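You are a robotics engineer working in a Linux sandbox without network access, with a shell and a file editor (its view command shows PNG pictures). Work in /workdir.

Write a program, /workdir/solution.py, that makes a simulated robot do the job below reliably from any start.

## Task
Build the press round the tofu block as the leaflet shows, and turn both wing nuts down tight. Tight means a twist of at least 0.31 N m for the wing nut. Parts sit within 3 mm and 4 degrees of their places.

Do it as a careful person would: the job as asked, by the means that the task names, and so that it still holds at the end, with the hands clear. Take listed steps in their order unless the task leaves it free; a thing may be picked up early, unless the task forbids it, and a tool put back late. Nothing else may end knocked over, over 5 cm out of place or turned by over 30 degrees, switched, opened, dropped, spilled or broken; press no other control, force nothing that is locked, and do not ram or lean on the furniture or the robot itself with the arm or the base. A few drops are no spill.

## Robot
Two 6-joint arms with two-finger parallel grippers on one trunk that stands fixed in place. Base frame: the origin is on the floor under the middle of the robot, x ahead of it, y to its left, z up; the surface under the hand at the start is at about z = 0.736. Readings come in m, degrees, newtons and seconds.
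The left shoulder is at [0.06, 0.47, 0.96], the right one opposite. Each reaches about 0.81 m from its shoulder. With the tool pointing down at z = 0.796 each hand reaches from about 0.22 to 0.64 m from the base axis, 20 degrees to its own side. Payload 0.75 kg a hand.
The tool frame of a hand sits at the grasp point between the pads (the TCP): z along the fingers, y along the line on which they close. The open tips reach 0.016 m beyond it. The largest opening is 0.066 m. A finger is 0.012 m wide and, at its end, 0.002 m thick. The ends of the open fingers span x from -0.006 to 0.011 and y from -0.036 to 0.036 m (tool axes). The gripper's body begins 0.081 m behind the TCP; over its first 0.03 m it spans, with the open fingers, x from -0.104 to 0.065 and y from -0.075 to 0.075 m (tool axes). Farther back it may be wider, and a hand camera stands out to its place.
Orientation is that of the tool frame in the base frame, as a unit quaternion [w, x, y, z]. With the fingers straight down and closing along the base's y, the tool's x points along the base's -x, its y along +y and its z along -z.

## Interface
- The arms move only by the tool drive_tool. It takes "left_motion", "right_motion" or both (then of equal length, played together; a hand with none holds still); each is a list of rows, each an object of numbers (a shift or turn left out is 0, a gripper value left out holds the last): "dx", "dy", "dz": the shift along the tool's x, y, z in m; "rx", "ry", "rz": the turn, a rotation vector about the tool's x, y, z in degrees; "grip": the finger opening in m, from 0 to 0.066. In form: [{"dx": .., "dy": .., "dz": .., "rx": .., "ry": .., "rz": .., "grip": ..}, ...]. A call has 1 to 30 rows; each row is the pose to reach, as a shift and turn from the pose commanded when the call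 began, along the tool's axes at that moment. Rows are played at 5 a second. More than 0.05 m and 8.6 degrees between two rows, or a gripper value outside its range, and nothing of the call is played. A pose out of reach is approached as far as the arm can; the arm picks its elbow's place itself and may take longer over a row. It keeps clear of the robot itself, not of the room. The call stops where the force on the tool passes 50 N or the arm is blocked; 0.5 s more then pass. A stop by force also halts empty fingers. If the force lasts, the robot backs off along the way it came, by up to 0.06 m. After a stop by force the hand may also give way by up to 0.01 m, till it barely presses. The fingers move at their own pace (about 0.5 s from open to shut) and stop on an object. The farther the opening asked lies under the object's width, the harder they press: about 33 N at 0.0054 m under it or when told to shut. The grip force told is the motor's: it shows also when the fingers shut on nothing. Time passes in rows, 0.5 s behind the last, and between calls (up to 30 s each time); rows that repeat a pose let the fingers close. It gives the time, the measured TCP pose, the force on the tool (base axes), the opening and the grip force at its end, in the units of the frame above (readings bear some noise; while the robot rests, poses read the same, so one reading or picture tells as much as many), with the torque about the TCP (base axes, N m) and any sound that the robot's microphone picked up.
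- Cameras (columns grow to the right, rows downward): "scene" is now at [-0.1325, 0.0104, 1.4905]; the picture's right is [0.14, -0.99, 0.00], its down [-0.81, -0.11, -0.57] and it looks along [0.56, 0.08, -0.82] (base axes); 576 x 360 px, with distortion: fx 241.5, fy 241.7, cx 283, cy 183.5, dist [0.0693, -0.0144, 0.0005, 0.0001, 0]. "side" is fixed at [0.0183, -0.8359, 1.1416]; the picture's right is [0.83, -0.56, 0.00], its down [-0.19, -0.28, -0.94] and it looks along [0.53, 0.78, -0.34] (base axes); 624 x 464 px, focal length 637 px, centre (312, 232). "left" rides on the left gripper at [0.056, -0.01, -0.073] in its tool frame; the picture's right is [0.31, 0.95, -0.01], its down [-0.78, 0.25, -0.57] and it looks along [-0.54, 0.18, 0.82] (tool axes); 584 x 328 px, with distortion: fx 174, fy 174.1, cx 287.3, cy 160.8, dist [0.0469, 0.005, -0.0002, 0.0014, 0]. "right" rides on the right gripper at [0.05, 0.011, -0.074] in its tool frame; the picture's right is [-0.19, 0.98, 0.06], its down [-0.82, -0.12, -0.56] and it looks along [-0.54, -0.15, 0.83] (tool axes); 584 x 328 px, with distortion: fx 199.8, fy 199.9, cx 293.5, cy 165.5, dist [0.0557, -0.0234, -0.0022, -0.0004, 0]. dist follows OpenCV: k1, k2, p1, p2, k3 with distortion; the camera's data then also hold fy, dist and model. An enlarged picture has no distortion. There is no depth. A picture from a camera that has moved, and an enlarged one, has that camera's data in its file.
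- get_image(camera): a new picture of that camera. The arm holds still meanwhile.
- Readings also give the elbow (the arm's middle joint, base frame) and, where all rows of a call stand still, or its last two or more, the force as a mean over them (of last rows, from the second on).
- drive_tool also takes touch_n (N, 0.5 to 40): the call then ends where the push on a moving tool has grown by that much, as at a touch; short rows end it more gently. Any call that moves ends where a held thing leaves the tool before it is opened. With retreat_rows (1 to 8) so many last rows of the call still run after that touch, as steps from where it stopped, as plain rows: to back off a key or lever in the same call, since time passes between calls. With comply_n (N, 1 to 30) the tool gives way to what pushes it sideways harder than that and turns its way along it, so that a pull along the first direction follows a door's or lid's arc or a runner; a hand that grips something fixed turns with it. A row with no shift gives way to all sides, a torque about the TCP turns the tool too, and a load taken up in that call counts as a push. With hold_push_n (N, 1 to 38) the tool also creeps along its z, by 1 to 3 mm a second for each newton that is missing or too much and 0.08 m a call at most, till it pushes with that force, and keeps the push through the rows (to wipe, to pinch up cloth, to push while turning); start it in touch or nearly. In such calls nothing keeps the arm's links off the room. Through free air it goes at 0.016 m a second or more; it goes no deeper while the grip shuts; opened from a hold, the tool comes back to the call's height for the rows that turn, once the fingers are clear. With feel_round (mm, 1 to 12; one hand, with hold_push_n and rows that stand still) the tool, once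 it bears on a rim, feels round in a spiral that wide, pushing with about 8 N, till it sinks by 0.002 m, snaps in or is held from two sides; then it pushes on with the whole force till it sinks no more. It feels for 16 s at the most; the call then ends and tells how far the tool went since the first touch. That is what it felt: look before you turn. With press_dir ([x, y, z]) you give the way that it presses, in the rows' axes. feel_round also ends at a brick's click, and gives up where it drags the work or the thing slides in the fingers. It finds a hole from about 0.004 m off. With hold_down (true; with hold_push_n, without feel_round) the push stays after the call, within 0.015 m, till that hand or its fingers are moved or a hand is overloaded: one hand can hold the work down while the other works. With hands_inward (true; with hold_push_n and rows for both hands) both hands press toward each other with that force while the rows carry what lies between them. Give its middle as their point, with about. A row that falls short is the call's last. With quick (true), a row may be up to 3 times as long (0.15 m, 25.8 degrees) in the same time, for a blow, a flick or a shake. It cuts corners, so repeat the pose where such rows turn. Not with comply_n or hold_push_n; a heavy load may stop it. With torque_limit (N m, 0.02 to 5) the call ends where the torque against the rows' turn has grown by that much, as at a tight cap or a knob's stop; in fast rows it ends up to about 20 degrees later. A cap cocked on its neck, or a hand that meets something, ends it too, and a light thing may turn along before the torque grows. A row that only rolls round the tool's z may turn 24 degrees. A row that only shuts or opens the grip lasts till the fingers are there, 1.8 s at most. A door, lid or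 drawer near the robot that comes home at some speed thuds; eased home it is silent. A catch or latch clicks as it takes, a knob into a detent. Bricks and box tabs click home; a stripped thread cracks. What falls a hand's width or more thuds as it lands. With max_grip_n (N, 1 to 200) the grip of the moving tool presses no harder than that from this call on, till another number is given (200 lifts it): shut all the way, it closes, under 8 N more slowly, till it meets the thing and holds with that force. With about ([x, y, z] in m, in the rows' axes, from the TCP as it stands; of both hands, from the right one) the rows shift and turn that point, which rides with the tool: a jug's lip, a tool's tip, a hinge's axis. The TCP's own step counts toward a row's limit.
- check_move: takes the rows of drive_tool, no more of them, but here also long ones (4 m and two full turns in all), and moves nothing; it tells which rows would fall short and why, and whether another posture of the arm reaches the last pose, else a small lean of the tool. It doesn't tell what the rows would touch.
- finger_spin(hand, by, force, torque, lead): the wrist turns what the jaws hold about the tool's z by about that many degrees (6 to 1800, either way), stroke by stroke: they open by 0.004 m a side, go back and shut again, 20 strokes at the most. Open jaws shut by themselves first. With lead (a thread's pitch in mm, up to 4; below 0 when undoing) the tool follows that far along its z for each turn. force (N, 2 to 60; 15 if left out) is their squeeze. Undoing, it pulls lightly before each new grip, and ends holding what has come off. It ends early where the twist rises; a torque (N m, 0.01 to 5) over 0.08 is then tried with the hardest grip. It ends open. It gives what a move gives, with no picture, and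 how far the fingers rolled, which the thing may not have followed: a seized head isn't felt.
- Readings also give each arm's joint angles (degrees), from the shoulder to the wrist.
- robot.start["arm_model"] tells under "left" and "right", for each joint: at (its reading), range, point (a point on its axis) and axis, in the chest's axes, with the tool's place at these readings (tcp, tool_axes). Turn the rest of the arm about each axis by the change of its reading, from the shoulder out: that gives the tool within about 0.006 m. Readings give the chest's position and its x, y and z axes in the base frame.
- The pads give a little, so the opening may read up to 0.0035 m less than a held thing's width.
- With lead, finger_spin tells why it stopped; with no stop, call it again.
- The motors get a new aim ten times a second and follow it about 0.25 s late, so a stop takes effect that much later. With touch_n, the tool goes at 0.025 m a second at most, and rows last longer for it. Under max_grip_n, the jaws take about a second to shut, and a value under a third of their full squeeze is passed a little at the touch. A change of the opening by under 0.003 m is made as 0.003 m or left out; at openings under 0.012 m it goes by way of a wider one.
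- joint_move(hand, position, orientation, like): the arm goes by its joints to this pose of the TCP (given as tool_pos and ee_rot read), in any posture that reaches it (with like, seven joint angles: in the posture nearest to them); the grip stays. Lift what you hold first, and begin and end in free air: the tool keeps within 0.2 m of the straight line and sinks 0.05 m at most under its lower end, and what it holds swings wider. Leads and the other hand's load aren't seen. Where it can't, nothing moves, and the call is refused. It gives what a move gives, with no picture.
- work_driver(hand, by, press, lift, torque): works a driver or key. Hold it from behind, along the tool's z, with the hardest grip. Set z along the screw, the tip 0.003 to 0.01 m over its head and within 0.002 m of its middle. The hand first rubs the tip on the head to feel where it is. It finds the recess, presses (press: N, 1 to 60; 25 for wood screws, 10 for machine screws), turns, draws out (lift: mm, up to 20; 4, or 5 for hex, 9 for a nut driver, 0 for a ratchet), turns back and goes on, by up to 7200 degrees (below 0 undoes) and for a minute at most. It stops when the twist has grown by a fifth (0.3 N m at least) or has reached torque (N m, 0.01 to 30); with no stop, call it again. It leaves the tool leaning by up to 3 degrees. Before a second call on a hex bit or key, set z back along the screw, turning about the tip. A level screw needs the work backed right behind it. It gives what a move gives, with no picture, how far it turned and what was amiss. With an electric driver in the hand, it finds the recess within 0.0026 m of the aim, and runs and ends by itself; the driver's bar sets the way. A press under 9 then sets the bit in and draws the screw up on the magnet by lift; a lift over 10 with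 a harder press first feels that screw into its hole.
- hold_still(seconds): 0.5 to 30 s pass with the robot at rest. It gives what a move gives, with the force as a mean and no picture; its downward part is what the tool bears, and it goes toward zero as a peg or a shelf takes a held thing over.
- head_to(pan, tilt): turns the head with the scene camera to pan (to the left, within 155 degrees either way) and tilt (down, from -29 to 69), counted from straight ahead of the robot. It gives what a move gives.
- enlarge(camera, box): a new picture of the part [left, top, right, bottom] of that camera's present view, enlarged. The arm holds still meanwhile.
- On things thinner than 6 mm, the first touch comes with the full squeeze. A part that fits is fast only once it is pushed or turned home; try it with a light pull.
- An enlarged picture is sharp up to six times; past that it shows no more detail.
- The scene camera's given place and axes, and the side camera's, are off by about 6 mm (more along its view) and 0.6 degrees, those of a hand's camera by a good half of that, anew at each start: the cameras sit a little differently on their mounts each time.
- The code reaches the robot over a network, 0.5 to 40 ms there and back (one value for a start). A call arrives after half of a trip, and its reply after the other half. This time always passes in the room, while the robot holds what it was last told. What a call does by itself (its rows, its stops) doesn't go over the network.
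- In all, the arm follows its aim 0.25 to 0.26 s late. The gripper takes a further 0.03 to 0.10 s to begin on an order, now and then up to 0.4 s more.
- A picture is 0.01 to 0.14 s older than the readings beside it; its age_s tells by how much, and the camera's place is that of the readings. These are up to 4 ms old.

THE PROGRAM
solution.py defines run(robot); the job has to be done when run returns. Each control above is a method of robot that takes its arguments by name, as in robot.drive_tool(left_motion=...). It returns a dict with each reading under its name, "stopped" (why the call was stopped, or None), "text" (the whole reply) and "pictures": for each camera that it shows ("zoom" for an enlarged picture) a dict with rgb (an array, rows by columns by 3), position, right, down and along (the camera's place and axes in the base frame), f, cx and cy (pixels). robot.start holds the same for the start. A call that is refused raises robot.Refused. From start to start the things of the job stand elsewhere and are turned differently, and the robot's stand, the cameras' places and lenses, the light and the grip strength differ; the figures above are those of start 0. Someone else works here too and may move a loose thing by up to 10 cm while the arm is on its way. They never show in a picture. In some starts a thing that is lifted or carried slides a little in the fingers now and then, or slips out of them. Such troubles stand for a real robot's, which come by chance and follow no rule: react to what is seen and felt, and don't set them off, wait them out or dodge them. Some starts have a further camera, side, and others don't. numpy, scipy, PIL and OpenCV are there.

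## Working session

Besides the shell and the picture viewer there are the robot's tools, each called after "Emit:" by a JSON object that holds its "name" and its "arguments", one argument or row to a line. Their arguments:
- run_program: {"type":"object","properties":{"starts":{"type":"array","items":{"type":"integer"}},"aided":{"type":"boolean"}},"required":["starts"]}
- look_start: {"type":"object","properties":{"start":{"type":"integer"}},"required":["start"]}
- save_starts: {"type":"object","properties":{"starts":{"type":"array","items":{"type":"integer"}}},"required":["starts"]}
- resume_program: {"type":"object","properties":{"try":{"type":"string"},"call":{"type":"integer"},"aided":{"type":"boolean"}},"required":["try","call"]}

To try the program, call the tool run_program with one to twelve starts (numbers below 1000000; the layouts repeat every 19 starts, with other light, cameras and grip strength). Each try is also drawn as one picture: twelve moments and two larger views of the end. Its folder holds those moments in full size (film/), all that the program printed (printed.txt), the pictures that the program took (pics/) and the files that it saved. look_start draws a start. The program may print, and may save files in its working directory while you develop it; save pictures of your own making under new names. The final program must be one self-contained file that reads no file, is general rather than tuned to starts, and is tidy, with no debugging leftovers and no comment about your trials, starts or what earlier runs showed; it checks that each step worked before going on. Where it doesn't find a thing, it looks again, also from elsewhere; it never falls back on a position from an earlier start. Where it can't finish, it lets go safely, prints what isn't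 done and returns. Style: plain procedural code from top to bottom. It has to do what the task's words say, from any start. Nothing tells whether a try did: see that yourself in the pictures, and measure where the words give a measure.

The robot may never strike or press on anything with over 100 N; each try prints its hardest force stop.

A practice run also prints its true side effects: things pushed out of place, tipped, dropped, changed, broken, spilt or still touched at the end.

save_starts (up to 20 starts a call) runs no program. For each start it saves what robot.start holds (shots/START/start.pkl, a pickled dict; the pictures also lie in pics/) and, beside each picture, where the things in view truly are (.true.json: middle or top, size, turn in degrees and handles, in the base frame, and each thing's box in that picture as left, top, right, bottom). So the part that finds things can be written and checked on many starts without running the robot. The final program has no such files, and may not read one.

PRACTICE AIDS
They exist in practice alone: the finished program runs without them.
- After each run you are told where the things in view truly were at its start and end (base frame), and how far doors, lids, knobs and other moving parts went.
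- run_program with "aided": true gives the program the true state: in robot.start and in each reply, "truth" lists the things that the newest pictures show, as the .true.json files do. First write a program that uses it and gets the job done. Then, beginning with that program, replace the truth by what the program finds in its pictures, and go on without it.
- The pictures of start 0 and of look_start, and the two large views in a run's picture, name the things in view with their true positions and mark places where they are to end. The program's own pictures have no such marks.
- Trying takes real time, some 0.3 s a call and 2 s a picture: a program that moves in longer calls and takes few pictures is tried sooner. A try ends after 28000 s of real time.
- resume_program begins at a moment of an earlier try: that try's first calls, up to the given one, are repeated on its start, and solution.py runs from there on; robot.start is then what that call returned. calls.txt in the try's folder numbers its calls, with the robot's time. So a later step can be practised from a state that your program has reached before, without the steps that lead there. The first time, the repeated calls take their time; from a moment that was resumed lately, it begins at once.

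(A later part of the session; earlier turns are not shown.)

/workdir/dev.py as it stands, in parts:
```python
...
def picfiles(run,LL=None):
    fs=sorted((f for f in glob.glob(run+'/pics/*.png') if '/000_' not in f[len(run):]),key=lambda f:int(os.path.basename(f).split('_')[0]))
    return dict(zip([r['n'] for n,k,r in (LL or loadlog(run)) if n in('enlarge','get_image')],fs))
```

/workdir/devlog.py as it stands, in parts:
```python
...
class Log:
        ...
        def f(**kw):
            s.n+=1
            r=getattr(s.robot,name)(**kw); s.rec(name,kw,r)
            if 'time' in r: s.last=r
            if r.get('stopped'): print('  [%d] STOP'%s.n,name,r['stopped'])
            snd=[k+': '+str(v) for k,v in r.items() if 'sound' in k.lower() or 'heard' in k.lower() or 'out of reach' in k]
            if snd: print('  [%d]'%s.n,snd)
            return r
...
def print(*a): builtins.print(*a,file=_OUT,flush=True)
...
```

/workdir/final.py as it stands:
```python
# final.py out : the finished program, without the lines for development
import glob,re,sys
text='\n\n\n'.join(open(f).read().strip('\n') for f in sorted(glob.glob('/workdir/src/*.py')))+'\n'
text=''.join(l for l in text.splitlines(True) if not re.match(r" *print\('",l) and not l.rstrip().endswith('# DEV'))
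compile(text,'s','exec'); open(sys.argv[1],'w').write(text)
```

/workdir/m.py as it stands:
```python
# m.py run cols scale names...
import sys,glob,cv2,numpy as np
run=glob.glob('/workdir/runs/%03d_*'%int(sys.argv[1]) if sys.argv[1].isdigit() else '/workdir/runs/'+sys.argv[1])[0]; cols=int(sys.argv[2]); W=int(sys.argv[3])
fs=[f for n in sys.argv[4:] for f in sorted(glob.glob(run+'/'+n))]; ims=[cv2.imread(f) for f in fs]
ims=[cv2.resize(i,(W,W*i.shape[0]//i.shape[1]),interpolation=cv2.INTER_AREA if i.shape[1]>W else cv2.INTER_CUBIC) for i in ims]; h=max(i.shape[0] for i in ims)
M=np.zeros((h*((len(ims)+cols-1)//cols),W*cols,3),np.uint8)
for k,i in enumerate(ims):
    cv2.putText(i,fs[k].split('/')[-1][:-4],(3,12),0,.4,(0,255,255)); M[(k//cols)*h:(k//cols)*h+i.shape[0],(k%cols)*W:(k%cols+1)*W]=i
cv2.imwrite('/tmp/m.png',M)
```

```bash
cd /workdir; export PYTHONPATH=$PYTHONPATH:/workdir; grep -n joint_move runs/058_start265/calls.txt | head; head -3 runs/058_start265/calls.txt; ls runs/058_start265/film; python - <<'EOF'
from dev import picfiles
import re
L=open('runs/058_start265/calls.txt').read().split('\n')
k=[i for i,l in enumerate(L) if 'joint_move' in l][2]
print('\n'.join(L[k-14:k+12]))
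try:
    P=picfiles('runs/058_start265'); print({n:P[n] for n in P if k-25<n<k+22})
except Exception as e: print(repr(e))
EOF
grep -n "def picfiles" -A14 dev.py
```

```text
1:1 0.9 s joint_move
2:2 1.6 s joint_move
92:92 210.8 s joint_move
93:93 211.5 s joint_move
1268:1268 2012.7 s joint_move
1269:1269 2013.4 s joint_move
1373:1373 2093.4 s joint_move
1374:1374 2094.1 s joint_move
1448:1448 2153.9 s joint_move
1449:1449 2155.1 s joint_move
1 0.9 s joint_move
2 1.6 s joint_move
3 5.9 s drive_tool
00_0s.png
01_79s.png
02_124s.png
03_223s.png
04_346s.png
05_485s.png
06_744s.png
07_990s.png
08_1237s.png
09_1539s.png
10_1798s.png
11_2194s.png
78 192.0 s drive_tool
79 193.6 s drive_tool
80 194.7 s drive_tool
81 197.5 s drive_tool
82 198.8 s drive_tool
83 200.2 s drive_tool
84 201.5 s drive_tool
85 202.8 s drive_tool
86 204.1 s drive_tool
87 205.4 s drive_tool
88 207.8 s drive_tool
89 207.8 s get_image
90 207.8 s enlarge
91 210.0 s drive_tool
92 210.8 s joint_move
93 211.5 s joint_move
94 212.8 s drive_tool
95 214.1 s drive_tool
96 215.4 s drive_tool
97 216.8 s drive_tool
98 218.1 s drive_tool
99 219.4 s drive_tool
100 220.7 s drive_tool
101 223.0 s drive_tool
102 223.0 s get_image
103 223.1 s enlarge
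FileNotFoundError(2, 'No such file or directory')
32:def picfiles(run,LL=None):
33-    fs=sorted((f for f in glob.glob(run+'/pics/*.png') if '/000_' not in f[len(run):]),key=lambda f:int(os.path.basename(f).split('_')[0]))
34-    return dict(zip([r['n'] for n,k,r in (LL or loadlog(run)) if n in('enlarge','get_image')],fs))
```

```bash
cd /workdir; export PYTHONPATH=$PYTHONPATH:/workdir; cat > pu.py <<'EOF'
# pu.py run a b : pictures of an unaided run between calls a and b
import sys,glob,os
run='runs/'+sys.argv[1]; a,b=map(int,sys.argv[2:4])
ns=[int(l.split()[0]) for l in open(run+'/calls.txt') if 'enlarge' in l or 'get_image' in l]
fs=sorted((f for f in glob.glob(run+'/pics/*.png') if '/000_' not in f[len(run):]),key=lambda f:int(os.path.basename(f).split('_')[0]))
print(*[f[len(run)+1:] for n,f in zip(ns,fs) if a<=n<=b])
EOF
F=$(python pu.py 058_start265 60 112); echo $F; python m.py 058_start265 3 440 $F film/03_223s.png; grep -h "STOP.*blocked" runs/0[34]*/out.txt | cut -c1-100 | head -5; grep -B3 -h "Trouble.*blocked" runs/0[345]*/out.txt | cut -c1-120 | head -30
```

```text
pics/087_zoom.png pics/088_zoom.png pics/089_zoom.png pics/092_right.png pics/093_zoom.png pics/108_right.png pics/109_zoom.png pics/123_right.png pics/124_zoom.png pics/126_right.png pics/127_zoom.png
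  [918] STOP drive_tool stopped in row 10 (left hand): the arm was blocked; the commanded pose is no
```

View /tmp/m.png

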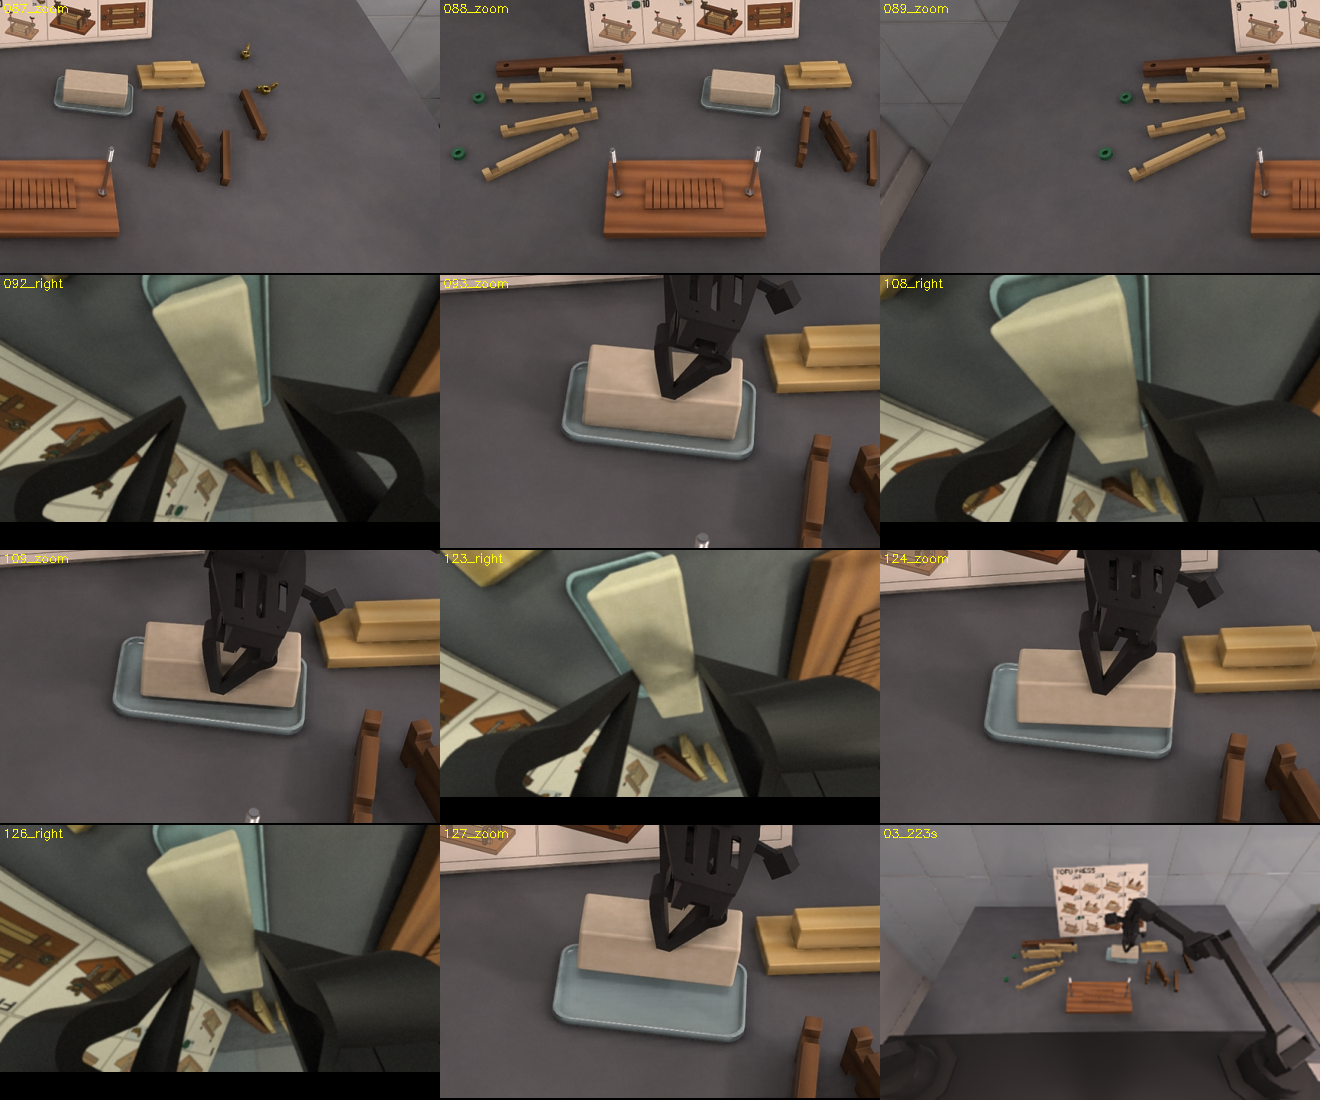

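```bash
cd /workdir; export PYTHONPATH=$PYTHONPATH:/workdir; python final.py solution.py; python lint.py solution.py; awk 'length>120' solution.py; python -c "import solution"; grep -n "print(\|DEV\|open(" solution.py; cp solution.py final_c.txt; head -30 solution.py
```

```text
2822:            print(f"Trouble in letting go: {trouble}.")
2829:    print(f"Not done: {', '.join(faults)}." if faults else "The press is built and both nuts are tight.")
2848:            print(f"Trouble: {trouble}.")
"""Builds the tofu press round the tofu block and tightens both wing nuts.

The parts are found by fitting their shapes to the edges in the pictures. The same fit tells where a hand truly is
and how a part sits in its fingers, so every part is aimed by sight and checked once it has been let go.
"""
import itertools

import cv2
import numpy as np
from scipy.ndimage import gaussian_filter1d
from scipy.spatial import ConvexHull
from scipy.spatial.transform import Rotation

MM = 0.001
DEG = np.pi / 180
X, Y, Z = np.eye(3)
TABLE = 0.736


class Failed(Exception):
    """A step did not work."""


# ---------------------------------------------------------------- geometry

def unit(v):
    return v / (np.linalg.norm(v, axis=-1, keepdims=True) + 1e-12)


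def length(v):
```

Emit:
{"name": "run_program", "arguments": {
  "starts": [268,269,270,271,272,273,274,275,276,277,278,279],
  "aided": false
}}

```text
start 268: the program ran to its end; ended at 2366 s after 1600 calls; force stops 0; side effects: none; picture: runs/061_start268/film.png
truly, at the start (base frame, m): press base middle [0.456, -0.023, 0.799], turned -90.0 degrees; tofu block middle [0.61, -0.089, 0.756], turned 83.0 degrees; narrow side board middle [0.397, 0.241, 0.743], turned -80.0 degrees; narrow side board middle [0.499, 0.255, 0.743], turned -100.0 degrees; wide end board middle [0.379, -0.238, 0.752], turned -19.0 degrees; wide end board middle [0.491, -0.262, 0.752], turned 12.0 degrees; wide side board middle [0.57, 0.228, 0.752], turned -77.0 degrees; wide side board middle [0.633, 0.193, 0.752], turned -93.0 degrees; narrow end board middle [0.497, -0.348, 0.743], turned -9.0 degrees; narrow end board middle [0.37, -0.39, 0.743], turned 21.0 degrees; pressing plate middle [0.618, -0.271, 0.749], turned -92.0 degrees; cross bar middle [0.667, 0.14, 0.742], turned -96.0 degrees; press collar middle [0.486, 0.398, 0.738], turned -73.0 degrees; press collar middle [0.675, 0.36, 0.738], turned -86.0 degrees; wing nut middle [0.47, -0.447, 0.743], turned -65.0 degrees; wing nut middle [0.753, -0.348, 0.743], turned -31.0 degrees
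truly, at the end (base frame, m): press base middle [0.353, -0.03, 0.799], turned -93.0 degrees; tofu block middle [0.353, -0.031, 0.777], turned 87.0 degrees; narrow side board middle [0.32, -0.029, 0.764], turned 87.0 degrees; narrow side board middle [0.387, -0.033, 0.764], turned 87.0 degrees; wide end board middle [0.35, -0.095, 0.773], turned 176.0 degrees; wide end board middle [0.357, 0.034, 0.773], turned 176.0 degrees; wide side board middle [0.319, -0.029, 0.793], turned -93.0 degrees; wide side board middle [0.387, -0.033, 0.793], turned -93.0 degrees; narrow end board middle [0.357, 0.034, 0.802], turned -4.0 degrees; narrow end board middle [0.35, -0.096, 0.802], turned -3.0 degrees; pressing plate middle [0.352, -0.03, 0.813], turned -93.0 degrees; cross bar middle [0.354, -0.031, 0.838], turned -94.0 degrees; press collar middle [0.359, 0.068, 0.851], turned -26.0 degrees; press collar middle [0.347, -0.129, 0.851], turned -138.0 degrees; wing nut middle [0.347, -0.129, 0.866], turned -128.0 degrees; wing nut middle [0.359, 0.069, 0.866], turned 66.0 degrees
Trouble: the nut is not seen in the fingers.
The press is built and both nuts are tight.

start 269: the program ran to its end; ended at 2413 s after 1533 calls; force stops 0; side effects: none; picture: runs/061_start269/film.png
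truly, at the start (base frame, m): press base middle [0.497, 0.027, 0.818], turned -94.0 degrees; tofu block middle [0.661, 0.044, 0.772], turned -98.0 degrees; narrow side board middle [0.38, 0.29, 0.758], turned -133.0 degrees; narrow side board middle [0.496, 0.26, 0.758], turned -65.0 degrees; wide end board middle [0.472, -0.18, 0.768], turned 16.0 degrees; wide end board middle [0.542, -0.22, 0.768], turned 3.0 degrees; wide side board middle [0.551, 0.288, 0.768], turned -78.0 degrees; wide side board middle [0.599, 0.251, 0.768], turned -86.0 degrees; narrow end board middle [0.521, -0.27, 0.758], turned 18.0 degrees; narrow end board middle [0.445, -0.324, 0.758], turned -7.0 degrees; pressing plate middle [0.708, -0.196, 0.765], turned -101.0 degrees; cross bar middle [0.687, 0.328, 0.757], turned -98.0 degrees; press collar middle [0.531, 0.491, 0.753], turned -78.0 degrees; press collar middle [0.447, 0.453, 0.753], turned -108.0 degrees; wing nut middle [0.562, -0.353, 0.758], turned -30.0 degrees; wing nut middle [0.69, -0.345, 0.758], turned -39.0 degrees
truly, at the end (base frame, m): press base middle [0.355, -0.028, 0.818], turned -91.0 degrees; tofu block middle [0.354, -0.028, 0.795], turned -91.0 degrees; narrow side board middle [0.32, -0.027, 0.78], turned -91.0 degrees; narrow side board middle [0.391, -0.028, 0.78], turned -91.0 degrees; wide end board middle [0.357, 0.041, 0.791], turned 179.0 degrees; wide end board middle [0.354, -0.097, 0.791], turned 179.0 degrees; wide side board middle [0.32, -0.028, 0.811], turned 89.0 degrees; wide side board middle [0.392, -0.029, 0.811], turned -91.0 degrees; narrow end board middle [0.357, 0.041, 0.821], turned -1.0 degrees; narrow end board middle [0.354, -0.097, 0.821], turned 0.0 degrees; pressing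 plate middle [0.356, -0.027, 0.833], turned -92.0 degrees; cross bar middle [0.356, -0.027, 0.859], turned -91.0 degrees; press collar middle [0.358, 0.077, 0.874], turned -143.0 degrees; press collar middle [0.354, -0.134, 0.874], turned 70.0 degrees; wing nut middle [0.353, -0.134, 0.889], turned 180.0 degrees; wing nut middle [0.358, 0.078, 0.889], turned -178.0 degrees
Trouble: stopped in row 7 (left hand): the held thing left the tool; the commanded pose is now the measured one.
The press is built and both nuts are tight.

start 270: the program ran to its end; ended at 2679 s after 1663 calls; force stops 0; side effects: none; picture: runs/061_start270/film.png
truly, at the start (base frame, m): press base middle [0.491, -0.061, 0.813], turned -93.0 degrees; tofu block middle [0.642, -0.031, 0.765], turned 88.0 degrees; narrow side board middle [0.466, 0.24, 0.751], turned -112.0 degrees; narrow side board middle [0.513, 0.21, 0.751], turned -95.0 degrees; wide end board middle [0.564, -0.236, 0.761], turned 4.0 degrees; wide end board middle [0.568, -0.28, 0.761], turned 6.0 degrees; wide side board middle [0.568, 0.262, 0.761], turned -84.0 degrees; wide side board middle [0.631, 0.193, 0.761], turned -78.0 degrees; narrow end board middle [0.552, -0.323, 0.751], turned -2.0 degrees; narrow end board middle [0.489, -0.383, 0.751], turned -48.0 degrees; pressing plate middle [0.737, -0.262, 0.758], turned -89.0 degrees; cross bar middle [0.687, 0.246, 0.75], turned -89.0 degrees; press collar middle [0.643, 0.395, 0.745], turned -65.0 degrees; press collar middle [0.485, 0.42, 0.745], turned -80.0 degrees; wing nut middle [0.57, -0.411, 0.751], turned -38.0 degrees; wing nut middle [0.671, -0.285, 0.751], turned -39.0 degrees
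truly, at the end (base frame, m): press base middle [0.352, -0.016, 0.813], turned -103.0 degrees; tofu block middle [0.354, -0.016, 0.788], turned 77.0 degrees; narrow side board middle [0.317, -0.008, 0.774], turned 77.0 degrees; narrow side board middle [0.389, -0.025, 0.774], turned -103.0 degrees; wide end board middle [0.368, 0.053, 0.784], turned -13.0 degrees; wide end board middle [0.337, -0.085, 0.784], turned 168.0 degrees; wide side board middle [0.317, -0.008, 0.805], turned -103.0 degrees; wide side board middle [0.389, -0.024, 0.805], turned -103.0 degrees; narrow end board middle [0.369, 0.053, 0.816], turned -13.0 degrees; narrow end board middle [0.337, -0.085, 0.816], turned -12.0 degrees; pressing plate middle [0.352, -0.015, 0.826], turned -103.0 degrees; cross bar middle [0.352, -0.016, 0.853], turned -103.0 degrees; press collar middle [0.328, -0.122, 0.868], turned -50.0 degrees; press collar middle [0.377, 0.089, 0.868], turned -80.0 degrees; wing nut middle [0.327, -0.122, 0.884], turned -175.0 degrees; wing nut middle [0.377, 0.089, 0.883], turned -130.0 degrees
The press is built and both nuts are tight.

start 271: the program ran to its end; ended at 1644 s after 931 calls; force stops 0; side effects: none; picture: runs/061_start271/film.png
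truly, at the start (base frame, m): press base middle [0.457, -0.027, 0.807], turned -102.0 degrees; tofu block middle [0.629, -0.054, 0.761], turned 79.0 degrees; narrow side board middle [0.449, 0.251, 0.748], turned -90.0 degrees; narrow side board middle [0.5, 0.235, 0.748], turned -97.0 degrees; wide end board middle [0.418, -0.238, 0.758], turned 8.0 degrees; wide end board middle [0.562, -0.21, 0.758], turned 35.0 degrees; wide side board middle [0.564, 0.235, 0.758], turned -93.0 degrees; wide side board middle [0.617, 0.264, 0.758], turned -96.0 degrees; narrow end board middle [0.62, -0.274, 0.748], turned 52.0 degrees; narrow end board middle [0.435, -0.309, 0.748], turned -41.0 degrees; pressing plate middle [0.719, -0.206, 0.755], turned -66.0 degrees; cross bar middle [0.676, 0.197, 0.747], turned -92.0 degrees; press collar middle [0.629, 0.376, 0.742], turned -103.0 degrees; press collar middle [0.526, 0.378, 0.742], turned -56.0 degrees; wing nut middle [0.55, -0.43, 0.748], turned -32.0 degrees; wing nut middle [0.763, -0.367, 0.748], turned -60.0 degrees
truly, at the end (base frame, m): press base middle [0.357, -0.035, 0.807], turned -92.0 degrees; tofu block middle [0.358, -0.036, 0.784], turned 88.0 degrees; narrow side board middle [0.322, -0.035, 0.77], turned 88.0 degrees; narrow side board middle [0.393, -0.037, 0.77], turned -92.0 degrees; wide end board middle [0.36, 0.032, 0.78], turned -2.0 degrees; wide end board middle [0.356, -0.104, 0.78], turned 178.0 degrees; wide side board middle [0.323, -0.035, 0.8], turned -92.0 degrees; wide side board middle [0.394, -0.037, 0.8], turned -92.0 degrees; narrow end board middle [0.356, -0.104, 0.81], turned 178.0 degrees; narrow end board middle [0.36, 0.032, 0.81], turned 178.0 degrees; pressing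 plate middle [0.357, -0.035, 0.821], turned -92.0 degrees; cross bar middle [0.357, -0.034, 0.848], turned -93.0 degrees; press collar middle [0.353, -0.14, 0.862], turned -85.0 degrees; press collar middle [0.361, 0.068, 0.862], turned 24.0 degrees; wing nut middle [0.353, -0.139, 0.884], turned -24.0 degrees; wing nut middle [0.243, 0.151, 0.744], turned -53.0 degrees
Trouble: the nut is not where it was.
Trouble: no nut is found where a hand can take it.
Trouble: no nut is found where a hand can take it.
Trouble: no nut is found where a hand can take it.
Trouble: no nut is found where a hand can take it.
Trouble: no nut is found where a hand can take it.
Trouble: no nut is found where a hand can take it.
Not done: nut, dish, tightening, the nut is 7 mm off its place, the dish is not back in its place.

start 272: the program ran to its end; ended at 2204 s after 1521 calls; force stops 0; side effects: none; picture: runs/061_start272/film.png
truly, at the start (base frame, m): press base middle [0.492, -0.068, 0.813], turned -80.0 degrees; tofu block middle [0.644, -0.077, 0.768], turned 92.0 degrees; narrow side board middle [0.442, 0.191, 0.754], turned -94.0 degrees; narrow side board middle [0.483, 0.218, 0.754], turned -99.0 degrees; wide end board middle [0.514, -0.218, 0.764], turned 3.0 degrees; wide end board middle [0.474, -0.263, 0.764], turned -23.0 degrees; wide side board middle [0.57, 0.241, 0.764], turned -98.0 degrees; wide side board middle [0.63, 0.201, 0.764], turned -87.0 degrees; narrow end board middle [0.511, -0.34, 0.754], turned -13.0 degrees; narrow end board middle [0.5, -0.404, 0.754], turned -3.0 degrees; pressing plate middle [0.638, -0.274, 0.761], turned -71.0 degrees; cross bar middle [0.699, 0.21, 0.753], turned -80.0 degrees; press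 collar middle [0.499, 0.366, 0.749], turned -82.0 degrees; press collar middle [0.57, 0.376, 0.749], turned -82.0 degrees; wing nut middle [0.647, -0.468, 0.754], turned -97.0 degrees; wing nut middle [0.575, -0.435, 0.754], turned -98.0 degrees
truly, at the end (base frame, m): press base middle [0.348, -0.027, 0.813], turned -90.0 degrees; tofu block middle [0.348, -0.027, 0.79], turned 90.0 degrees; narrow side board middle [0.313, -0.028, 0.776], turned 90.0 degrees; narrow side board middle [0.383, -0.027, 0.776], turned -90.0 degrees; wide end board middle [0.348, 0.039, 0.786], turned 0.0 degrees; wide end board middle [0.347, -0.094, 0.786], turned 0.0 degrees; wide side board middle [0.312, -0.027, 0.806], turned -90.0 degrees; wide side board middle [0.382, -0.027, 0.806], turned -90.0 degrees; narrow end board middle [0.348, 0.04, 0.816], turned 0.0 degrees; narrow end board middle [0.347, -0.094, 0.816], turned 0.0 degrees; pressing plate middle [0.347, -0.027, 0.827], turned -90.0 degrees; cross bar middle [0.348, -0.028, 0.853], turned -91.0 degrees; press collar middle [0.347, -0.129, 0.867], turned -16.0 degrees; press collar middle [0.348, 0.076, 0.867], turned -32.0 degrees; wing nut middle [0.348, 0.076, 0.882], turned -136.0 degrees; wing nut middle [0.347, -0.13, 0.882], turned 34.0 degrees
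Trouble: the plate is not where it was.
The press is built and both nuts are tight.

start 273: the program ran to its end; ended at 2508 s after 1634 calls; force stops 0; side effects: none; picture: runs/061_start273/film.png
truly, at the start (base frame, m): press base middle [0.473, -0.073, 0.821], turned -100.0 degrees; tofu block middle [0.612, -0.112, 0.774], turned 95.0 degrees; narrow side board middle [0.437, 0.186, 0.76], turned -99.0 degrees; narrow side board middle [0.495, 0.2, 0.76], turned -97.0 degrees; wide end board middle [0.421, -0.241, 0.77], turned 6.0 degrees; wide end board middle [0.402, -0.306, 0.77], turned 1.0 degrees; wide side board middle [0.592, 0.159, 0.77], turned -87.0 degrees; wide side board middle [0.641, 0.218, 0.77], turned -103.0 degrees; narrow end board middle [0.526, -0.349, 0.76], turned -6.0 degrees; narrow end board middle [0.473, -0.385, 0.76], turned -18.0 degrees; pressing plate middle [0.634, -0.302, 0.767], turned -76.0 degrees; cross bar middle [0.701, 0.199, 0.759], turned -99.0 degrees; press collar middle [0.472, 0.353, 0.755], turned -101.0 degrees; press collar middle [0.57, 0.356, 0.755], turned -139.0 degrees; wing nut middle [0.587, -0.478, 0.76], turned -12.0 degrees; wing nut middle [0.644, -0.466, 0.76], turned -103.0 degrees
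truly, at the end (base frame, m): press base middle [0.345, -0.032, 0.821], turned -93.0 degrees; tofu block middle [0.345, -0.031, 0.797], turned 87.0 degrees; narrow side board middle [0.31, -0.031, 0.782], turned 87.0 degrees; narrow side board middle [0.382, -0.035, 0.782], turned 87.0 degrees; wide end board middle [0.35, 0.036, 0.793], turned 177.0 degrees; wide end board middle [0.343, -0.102, 0.793], turned -3.0 degrees; wide side board middle [0.31, -0.031, 0.814], turned -93.0 degrees; wide side board middle [0.383, -0.035, 0.814], turned -92.0 degrees; narrow end board middle [0.35, 0.037, 0.824], turned -3.0 degrees; narrow end board middle [0.343, -0.102, 0.824], turned -3.0 degrees; pressing plate middle [0.345, -0.033, 0.835], turned -93.0 degrees; cross bar middle [0.345, -0.033, 0.862], turned -93.0 degrees; press collar middle [0.351, 0.073, 0.876], turned -19.0 degrees; press collar middle [0.341, -0.139, 0.876], turned -134.0 degrees; wing nut middle [0.34, -0.138, 0.892], turned 93.0 degrees; wing nut middle [0.351, 0.074, 0.892], turned 14.0 degrees
Trouble: the wide side sits badly in the fingers.
Trouble: the narrow end is not where it was.
The press is built and both nuts are tight.

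start 274: the program ran to its end; ended at 2375 s after 1534 calls; force stops 0; side effects: none; picture: runs/061_start274/film.png
truly, at the start (base frame, m): press base middle [0.545, -0.009, 0.8], turned -105.0 degrees; tofu block middle [0.671, -0.09, 0.755], turned -92.0 degrees; narrow side board middle [0.426, 0.132, 0.741], turned -86.0 degrees; narrow side board middle [0.527, 0.234, 0.741], turned -97.0 degrees; wide end board middle [0.505, -0.188, 0.751], turned 21.0 degrees; wide end board middle [0.496, -0.27, 0.751], turned 41.0 degrees; wide side board middle [0.581, 0.231, 0.751], turned -101.0 degrees; wide side board middle [0.636, 0.224, 0.751], turned -90.0 degrees; narrow end board middle [0.509, -0.355, 0.741], turned -15.0 degrees; narrow end board middle [0.551, -0.439, 0.741], turned -6.0 degrees; pressing plate middle [0.676, -0.277, 0.748], turned -48.0 degrees; cross bar middle [0.702, 0.211, 0.74], turned -84.0 degrees; press collar middle [0.571, 0.357, 0.736], turned -44.0 degrees; press collar middle [0.524, 0.392, 0.736], turned -72.0 degrees; wing nut middle [0.727, -0.431, 0.741], turned -76.0 degrees; wing nut middle [0.655, -0.441, 0.741], turned -82.0 degrees
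truly, at the end (base frame, m): press base middle [0.357, -0.031, 0.8], turned -92.0 degrees; tofu block middle [0.357, -0.03, 0.777], turned -93.0 degrees; narrow side board middle [0.392, -0.032, 0.763], turned -92.0 degrees; narrow side board middle [0.322, -0.029, 0.763], turned -92.0 degrees; wide end board middle [0.354, -0.098, 0.773], turned 177.0 degrees; wide end board middle [0.36, 0.037, 0.773], turned 177.0 degrees; wide side board middle [0.322, -0.029, 0.793], turned -92.0 degrees; wide side board middle [0.392, -0.032, 0.793], turned -93.0 degrees; narrow end board middle [0.354, -0.097, 0.803], turned -3.0 degrees; narrow end board middle [0.36, 0.036, 0.803], turned -3.0 degrees; pressing plate middle [0.358, -0.03, 0.814], turned 88.0 degrees; cross bar middle [0.357, -0.03, 0.84], turned -92.0 degrees; press collar middle [0.353, -0.134, 0.854], turned -19.0 degrees; press collar middle [0.362, 0.073, 0.854], turned -30.0 degrees; wing nut middle [0.361, 0.073, 0.869], turned -124.0 degrees; wing nut middle [0.353, -0.134, 0.869], turned -132.0 degrees
Trouble: the wide side sits badly in the fingers.
The press is built and both nuts are tight.

start 275: the program ran to its end; ended at 1965 s after 1273 calls; force stops 0; side effects: none; picture: runs/061_start275/film.png
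truly, at the start (base frame, m): press base middle [0.473, -0.066, 0.811], turned -100.0 degrees; tofu block middle [0.639, -0.119, 0.765], turned 64.0 degrees; narrow side board middle [0.404, 0.199, 0.751], turned -106.0 degrees; narrow side board middle [0.521, 0.208, 0.751], turned -76.0 degrees; wide end board middle [0.505, -0.254, 0.761], turned 13.0 degrees; wide end board middle [0.575, -0.31, 0.761], turned 4.0 degrees; wide side board middle [0.586, 0.183, 0.761], turned -92.0 degrees; wide side board middle [0.663, 0.199, 0.761], turned -91.0 degrees; narrow end board middle [0.529, -0.358, 0.751], turned -7.0 degrees; narrow end board middle [0.425, -0.433, 0.751], turned 20.0 degrees; pressing plate middle [0.691, -0.297, 0.758], turned -81.0 degrees; cross bar middle [0.7, 0.166, 0.75], turned -93.0 degrees; press collar middle [0.474, 0.365, 0.746], turned -130.0 degrees; press collar middle [0.533, 0.391, 0.746], turned -71.0 degrees; wing nut middle [0.568, -0.505, 0.751], turned -86.0 degrees; wing nut middle [0.704, -0.447, 0.751], turned -43.0 degrees
truly, at the end (base frame, m): press base middle [0.355, -0.023, 0.811], turned -98.0 degrees; tofu block middle [0.356, -0.024, 0.787], turned 82.0 degrees; narrow side board middle [0.32, -0.019, 0.773], turned 82.0 degrees; narrow side board middle [0.39, -0.029, 0.773], turned 82.0 degrees; wide end board middle [0.365, 0.043, 0.783], turned 172.0 degrees; wide end board middle [0.345, -0.091, 0.783], turned 172.0 degrees; wide side board middle [0.32, -0.019, 0.804], turned -98.0 degrees; wide side board middle [0.39, -0.029, 0.804], turned -98.0 degrees; narrow end board middle [0.365, 0.043, 0.814], turned -8.0 degrees; narrow end board middle [0.345, -0.091, 0.814], turned -8.0 degrees;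 pressing plate middle [0.355, -0.024, 0.824], turned -98.0 degrees; cross bar middle [0.354, -0.024, 0.851], turned -98.0 degrees; press collar middle [0.34, -0.127, 0.865], turned -115.0 degrees; press collar middle [0.37, 0.08, 0.865], turned -97.0 degrees; wing nut middle [0.339, -0.127, 0.88], turned -18.0 degrees; wing nut middle [0.37, 0.08, 0.88], turned -17.0 degrees
The press is built and both nuts are tight.

start 276: the program ran to its end; ended at 2580 s after 1706 calls; force stops 0; side effects: none; picture: runs/061_start276/film.png
truly, at the start (base frame, m): press base middle [0.472, -0.052, 0.817], turned -98.0 degrees; tofu block middle [0.671, -0.08, 0.768], turned 94.0 degrees; narrow side board middle [0.422, 0.201, 0.753], turned -109.0 degrees; narrow side board middle [0.48, 0.222, 0.753], turned -90.0 degrees; wide end board middle [0.471, -0.232, 0.764], turned 9.0 degrees; wide end board middle [0.466, -0.267, 0.764], turned 2.0 degrees; wide side board middle [0.557, 0.189, 0.764], turned -62.0 degrees; wide side board middle [0.635, 0.194, 0.764], turned -90.0 degrees; narrow end board middle [0.562, -0.327, 0.753], turned -8.0 degrees; narrow end board middle [0.435, -0.393, 0.753], turned 15.0 degrees; pressing plate middle [0.684, -0.242, 0.761], turned -84.0 degrees; cross bar middle [0.696, 0.25, 0.752], turned -82.0 degrees; press collar middle [0.578, 0.349, 0.748], turned -81.0 degrees; press collar middle [0.549, 0.432, 0.748], turned -125.0 degrees; wing nut middle [0.577, -0.407, 0.753], turned -70.0 degrees; wing nut middle [0.677, -0.363, 0.753], turned -103.0 degrees
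truly, at the end (base frame, m): press base middle [0.345, -0.029, 0.817], turned -96.0 degrees; tofu block middle [0.346, -0.03, 0.791], turned 84.0 degrees; narrow side board middle [0.383, -0.035, 0.777], turned -97.0 degrees; narrow side board middle [0.308, -0.026, 0.777], turned -97.0 degrees; wide end board middle [0.337, -0.102, 0.788], turned -7.0 degrees; wide end board middle [0.353, 0.042, 0.788], turned 173.0 degrees; wide side board middle [0.308, -0.025, 0.809], turned -97.0 degrees; wide side board middle [0.383, -0.035, 0.809], turned -96.0 degrees; narrow end board middle [0.354, 0.042, 0.82], turned -7.0 degrees; narrow end board middle [0.337, -0.102, 0.82], turned -7.0 degrees; pressing plate middle [0.345, -0.031, 0.83], turned -96.0 degrees; cross bar middle [0.345, -0.03, 0.858], turned -96.0 degrees; press collar middle [0.357, 0.081, 0.873], turned 90.0 degrees; press collar middle [0.335, -0.14, 0.873], turned 57.0 degrees; wing nut middle [0.334, -0.14, 0.889], turned -10.0 degrees; wing nut middle [0.357, 0.081, 0.889], turned 143.0 degrees
Trouble: the dish is not where it was.
Trouble: the dish is not where it was.
Trouble: stopped in row 8 (left hand): the held thing left the tool; the commanded pose is now the measured one.
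The press is built and both nuts are tight.

start 277: the program ran to its end; ended at 2425 s after 1570 calls; force stops 0; side effects: none; picture: runs/061_start277/film.png
truly, at the start (base frame, m): press base middle [0.487, -0.076, 0.811], turned -106.0 degrees; tofu block middle [0.631, -0.133, 0.767], turned 77.0 degrees; narrow side board middle [0.451, 0.185, 0.753], turned -70.0 degrees; narrow side board middle [0.549, 0.197, 0.753], turned -96.0 degrees; wide end board middle [0.48, -0.263, 0.762], turned 25.0 degrees; wide end board middle [0.531, -0.353, 0.762], turned -1.0 degrees; wide side board middle [0.575, 0.149, 0.762], turned -100.0 degrees; wide side board middle [0.633, 0.177, 0.762], turned -100.0 degrees; narrow end board middle [0.451, -0.389, 0.753], turned 7.0 degrees; narrow end board middle [0.575, -0.442, 0.753], turned -26.0 degrees; pressing plate middle [0.655, -0.294, 0.76], turned -97.0 degrees; cross bar middle [0.692, 0.117, 0.752], turned -85.0 degrees; press collar middle [0.541, 0.324, 0.748], turned -72.0 degrees; press collar middle [0.646, 0.312, 0.748], turned -84.0 degrees; wing nut middle [0.537, -0.52, 0.753], turned -63.0 degrees; wing nut middle [0.637, -0.416, 0.753], turned -85.0 degrees
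truly, at the end (base frame, m): press base middle [0.351, -0.032, 0.811], turned -91.0 degrees; tofu block middle [0.351, -0.032, 0.788], turned 89.0 degrees; narrow side board middle [0.386, -0.031, 0.774], turned -90.0 degrees; narrow side board middle [0.317, -0.031, 0.774], turned -91.0 degrees; wide end board middle [0.351, -0.098, 0.784], turned 180.0 degrees; wide end board middle [0.352, 0.035, 0.784], turned 180.0 degrees; wide side board middle [0.387, -0.031, 0.804], turned -90.0 degrees; wide side board middle [0.317, -0.032, 0.804], turned -90.0 degrees; narrow end board middle [0.351, -0.098, 0.814], turned 0.0 degrees; narrow end board middle [0.352, 0.035, 0.814], turned 0.0 degrees; pressing plate middle [0.35, -0.031, 0.825], turned -90.0 degrees; cross bar middle [0.352, -0.031, 0.85], turned -91.0 degrees; press collar middle [0.354, 0.07, 0.864], turned -124.0 degrees; press collar middle [0.349, -0.133, 0.864], turned -73.0 degrees; wing nut middle [0.349, -0.134, 0.879], turned 37.0 degrees; wing nut middle [0.354, 0.07, 0.879], turned 42.0 degrees
Trouble: the fingers did not get round the wide side.
Trouble: the fingers did not get round the wide side.
Trouble: the wide side sits badly in the fingers.
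The press is built and both nuts are tight.

start 278: the program ran to its end; ended at 2480 s after 1605 calls; force stops 0; side effects: none; picture: runs/061_start278/film.png
truly, at the start (base frame, m): press base middle [0.484, -0.07, 0.817], turned -88.0 degrees; tofu block middle [0.681, -0.057, 0.77], turned -89.0 degrees; narrow side board middle [0.362, 0.138, 0.755], turned -93.0 degrees; narrow side board middle [0.423, 0.211, 0.755], turned -67.0 degrees; wide end board middle [0.489, -0.255, 0.765], turned 2.0 degrees; wide end board middle [0.523, -0.296, 0.765], turned -1.0 degrees; wide side board middle [0.578, 0.206, 0.765], turned -101.0 degrees; wide side board middle [0.632, 0.17, 0.765], turned -98.0 degrees; narrow end board middle [0.499, -0.334, 0.755], turned 10.0 degrees; narrow end board middle [0.461, -0.437, 0.755], turned 20.0 degrees; pressing plate middle [0.694, -0.305, 0.762], turned -94.0 degrees; cross bar middle [0.703, 0.191, 0.754], turned -105.0 degrees; press collar middle [0.471, 0.354, 0.75], turned -102.0 degrees; press collar middle [0.54, 0.36, 0.75], turned -84.0 degrees; wing nut middle [0.565, -0.482, 0.755], turned -55.0 degrees; wing nut middle [0.675, -0.427, 0.755], turned -66.0 degrees
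truly, at the end (base frame, m): press base middle [0.346, -0.023, 0.817], turned -100.0 degrees; tofu block middle [0.346, -0.024, 0.792], turned -101.0 degrees; narrow side board middle [0.311, -0.016, 0.778], turned 79.0 degrees; narrow side board middle [0.383, -0.03, 0.778], turned -100.0 degrees; wide end board middle [0.334, -0.092, 0.789], turned -10.0 degrees; wide end board middle [0.359, 0.046, 0.789], turned 170.0 degrees; wide side board middle [0.31, -0.016, 0.81], turned -100.0 degrees; wide side board middle [0.383, -0.03, 0.81], turned -101.0 degrees; narrow end board middle [0.36, 0.046, 0.82], turned 169.0 degrees; narrow end board middle [0.334, -0.093, 0.82], turned -10.0 degrees; pressing plate middle [0.346, -0.024, 0.83], turned -101.0 degrees; cross bar middle [0.345, -0.023, 0.857], turned -100.0 degrees; press collar middle [0.327, -0.131, 0.872], turned 70.0 degrees; press collar middle [0.366, 0.084, 0.872], turned -92.0 degrees; wing nut middle [0.326, -0.13, 0.888], turned 142.0 degrees; wing nut middle [0.366, 0.083, 0.888], turned 140.0 degrees
Trouble: the narrow end sits badly in the fingers.
The press is built and both nuts are tight.

start 279: the program ran to its end; ended at 2370 s after 1577 calls; force stops 0; side effects: none; picture: runs/061_start279/film.png
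truly, at the start (base frame, m): press base middle [0.489, -0.04, 0.813], turned -99.0 degrees; tofu block middle [0.704, -0.099, 0.771], turned 97.0 degrees; narrow side board middle [0.369, 0.066, 0.757], turned -61.0 degrees; narrow side board middle [0.48, 0.195, 0.757], turned -125.0 degrees; wide end board middle [0.597, -0.202, 0.767], turned 16.0 degrees; wide end board middle [0.425, -0.282, 0.767], turned 0.0 degrees; wide side board middle [0.573, 0.209, 0.767], turned -80.0 degrees; wide side board middle [0.607, 0.206, 0.767], turned -78.0 degrees; narrow end board middle [0.511, -0.334, 0.757], turned -13.0 degrees; narrow end board middle [0.44, -0.232, 0.757], turned 1.0 degrees; pressing plate middle [0.709, -0.248, 0.764], turned -101.0 degrees; cross bar middle [0.672, 0.166, 0.756], turned -96.0 degrees; press collar middle [0.679, 0.321, 0.753], turned -76.0 degrees; press collar middle [0.492, 0.37, 0.753], turned -61.0 degrees; wing nut middle [0.516, -0.444, 0.757], turned -43.0 degrees; wing nut middle [0.636, -0.356, 0.757], turned -78.0 degrees
truly, at the end (base frame, m): press base middle [0.352, -0.036, 0.813], turned -91.0 degrees; tofu block middle [0.351, -0.036, 0.791], turned 89.0 degrees; narrow side board middle [0.385, -0.037, 0.778], turned -91.0 degrees; narrow side board middle [0.32, -0.036, 0.778], turned -90.0 degrees; wide end board middle [0.353, 0.027, 0.787], turned 0.0 degrees; wide end board middle [0.352, -0.099, 0.787], turned 0.0 degrees; wide side board middle [0.319, -0.035, 0.806], turned -90.0 degrees; wide side board middle [0.385, -0.036, 0.806], turned -90.0 degrees; narrow end board middle [0.353, 0.027, 0.816], turned -1.0 degrees; narrow end board middle [0.352, -0.098, 0.816], turned 0.0 degrees; pressing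 plate middle [0.353, -0.036, 0.826], turned -91.0 degrees; cross bar middle [0.352, -0.035, 0.85], turned -91.0 degrees; press collar middle [0.351, -0.132, 0.863], turned -148.0 degrees; press collar middle [0.353, 0.061, 0.863], turned -107.0 degrees; wing nut middle [0.351, -0.133, 0.877], turned 167.0 degrees; wing nut middle [0.353, 0.061, 0.877], turned 165.0 degrees
Trouble: the bar is not where it was.
Trouble: a nut is not seen on its rod.
The press is built and both nuts are tight.
```

```bash
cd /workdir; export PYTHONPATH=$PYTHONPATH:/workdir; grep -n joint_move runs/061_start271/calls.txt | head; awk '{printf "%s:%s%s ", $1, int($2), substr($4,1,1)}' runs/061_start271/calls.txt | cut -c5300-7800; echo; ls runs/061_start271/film
```

```text
1:1 0.9 s joint_move
2:2 1.6 s joint_move
604:1052d 605:1053d 606:1054d 607:1057d 608:1062d 609:1062e 610:1062e 611:1062e 612:1073d 613:1073g 614:1073e 615:1075d 616:1076d 617:1079d 618:1080d 619:1082d 620:1083d 621:1085d 622:1087d 623:1089d 624:1089g 625:1089e 626:1095d 627:1095g 628:1095e 629:1097d 630:1098d 631:1098g 632:1098e 633:1100d 634:1102d 635:1103d 636:1105d 637:1106d 638:1108d 639:1109d 640:1110d 641:1111d 642:1113d 643:1114d 644:1116d 645:1118d 646:1119d 647:1121d 648:1121d 649:1123d 650:1124d 651:1125d 652:1127d 653:1130d 654:1130g 655:1130e 656:1137d 657:1138d 658:1138e 659:1138e 660:1165d 661:1165g 662:1165e 663:1165e 664:1168d 665:1170d 666:1171d 667:1173d 668:1174d 669:1176d 670:1178d 671:1178g 672:1178e 673:1178e 674:1184d 675:1184g 676:1184e 677:1184e 678:1186d 679:1188d 680:1189d 681:1189g 682:1189e 683:1190e 684:1192d 685:1193d 686:1194d 687:1195d 688:1197d 689:1198d 690:1200d 691:1201d 692:1203d 693:1204d 694:1206d 695:1208d 696:1209d 697:1211d 698:1212d 699:1213d 700:1214d 701:1218d 702:1218g 703:1218e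 704:1218e 705:1224d 706:1224e 707:1225e 708:1235d 709:1235g 710:1235e 711:1235e 712:1238d 713:1239d 714:1241d 715:1243d 716:1244d 717:1245d 718:1247d 719:1247g 720:1248e 721:1248e 722:1254d 723:1256d 724:1256g 725:1256e 726:1256e 727:1258d 728:1258g 729:1258e 730:1259e 731:1261d 732:1262d 733:1264d 734:1265d 735:1266d 736:1267d 737:1269d 738:1270d 739:1272d 740:1274d 741:1275d 742:1277d 743:1278d 744:1280d 745:1282d 746:1283d 747:1285d 748:1286d 749:1287d 750:1291d 751:1291g 752:1291e 753:1291e 754:1298d 755:1300d 756:1300e 757:1300e 758:1308d 759:1308g 760:1308e 761:1308e 762:1313d 763:1313e 764:1313e 765:1313e 766:1313e 767:1313e 768:1313e 769:1317e 770:1320d 771:1320g 772:1320e 773:1324d 774:1324g 775:1324e 776:1330d 777:1330g 778:1330e 779:1340d 780:1340e 781:1341e 782:1341e 783:1351d 784:1351g 785:1351e 786:1351e 787:1353d 788:1355d 789:1357d 790:1358d 791:1360d 792:1361d 793:1364d 794:1364g 795:1364e 796:1364e 797:1371d 798:1372d 799:1372g 800:1372e 801:1372e 802:1374d 803:1374g 804:1374e 805:1374e 806:1377d 807:1378d 808:1379d 809:1381d 810:1382d 811:1384d 812:1385d 813:1387d 814:1388d 815:1389d 816:1390d 817:1392d 818:1393d 819:1394d 820:1396d 821:1397d 822:1398d 823:1400d 824:1401d 825:1402d 826:1403d 827:1405d 828:1406d 829:1407d 830:1408d 831:1409d 832:1411d 833:1413d 834:1414d 835:1415d 836:1417d 837:1418d 838:1420d 839:1422d 840:1422g 841:1422e 842:1422e 843:1424d 844:1425d 845:1425g 846:1425e 847:1425e 848:1428d 849:1433d 850:1433e 851:1434e 852:1442d 853:1442g 8

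00_0s.png
01_66s.png
02_124s.png
03_193s.png
04_275s.png
05_380s.png
06_587s.png
07_818s.png
08_1024s.png
09_1199s.png
10_1476s.png
11_1644s.png
```

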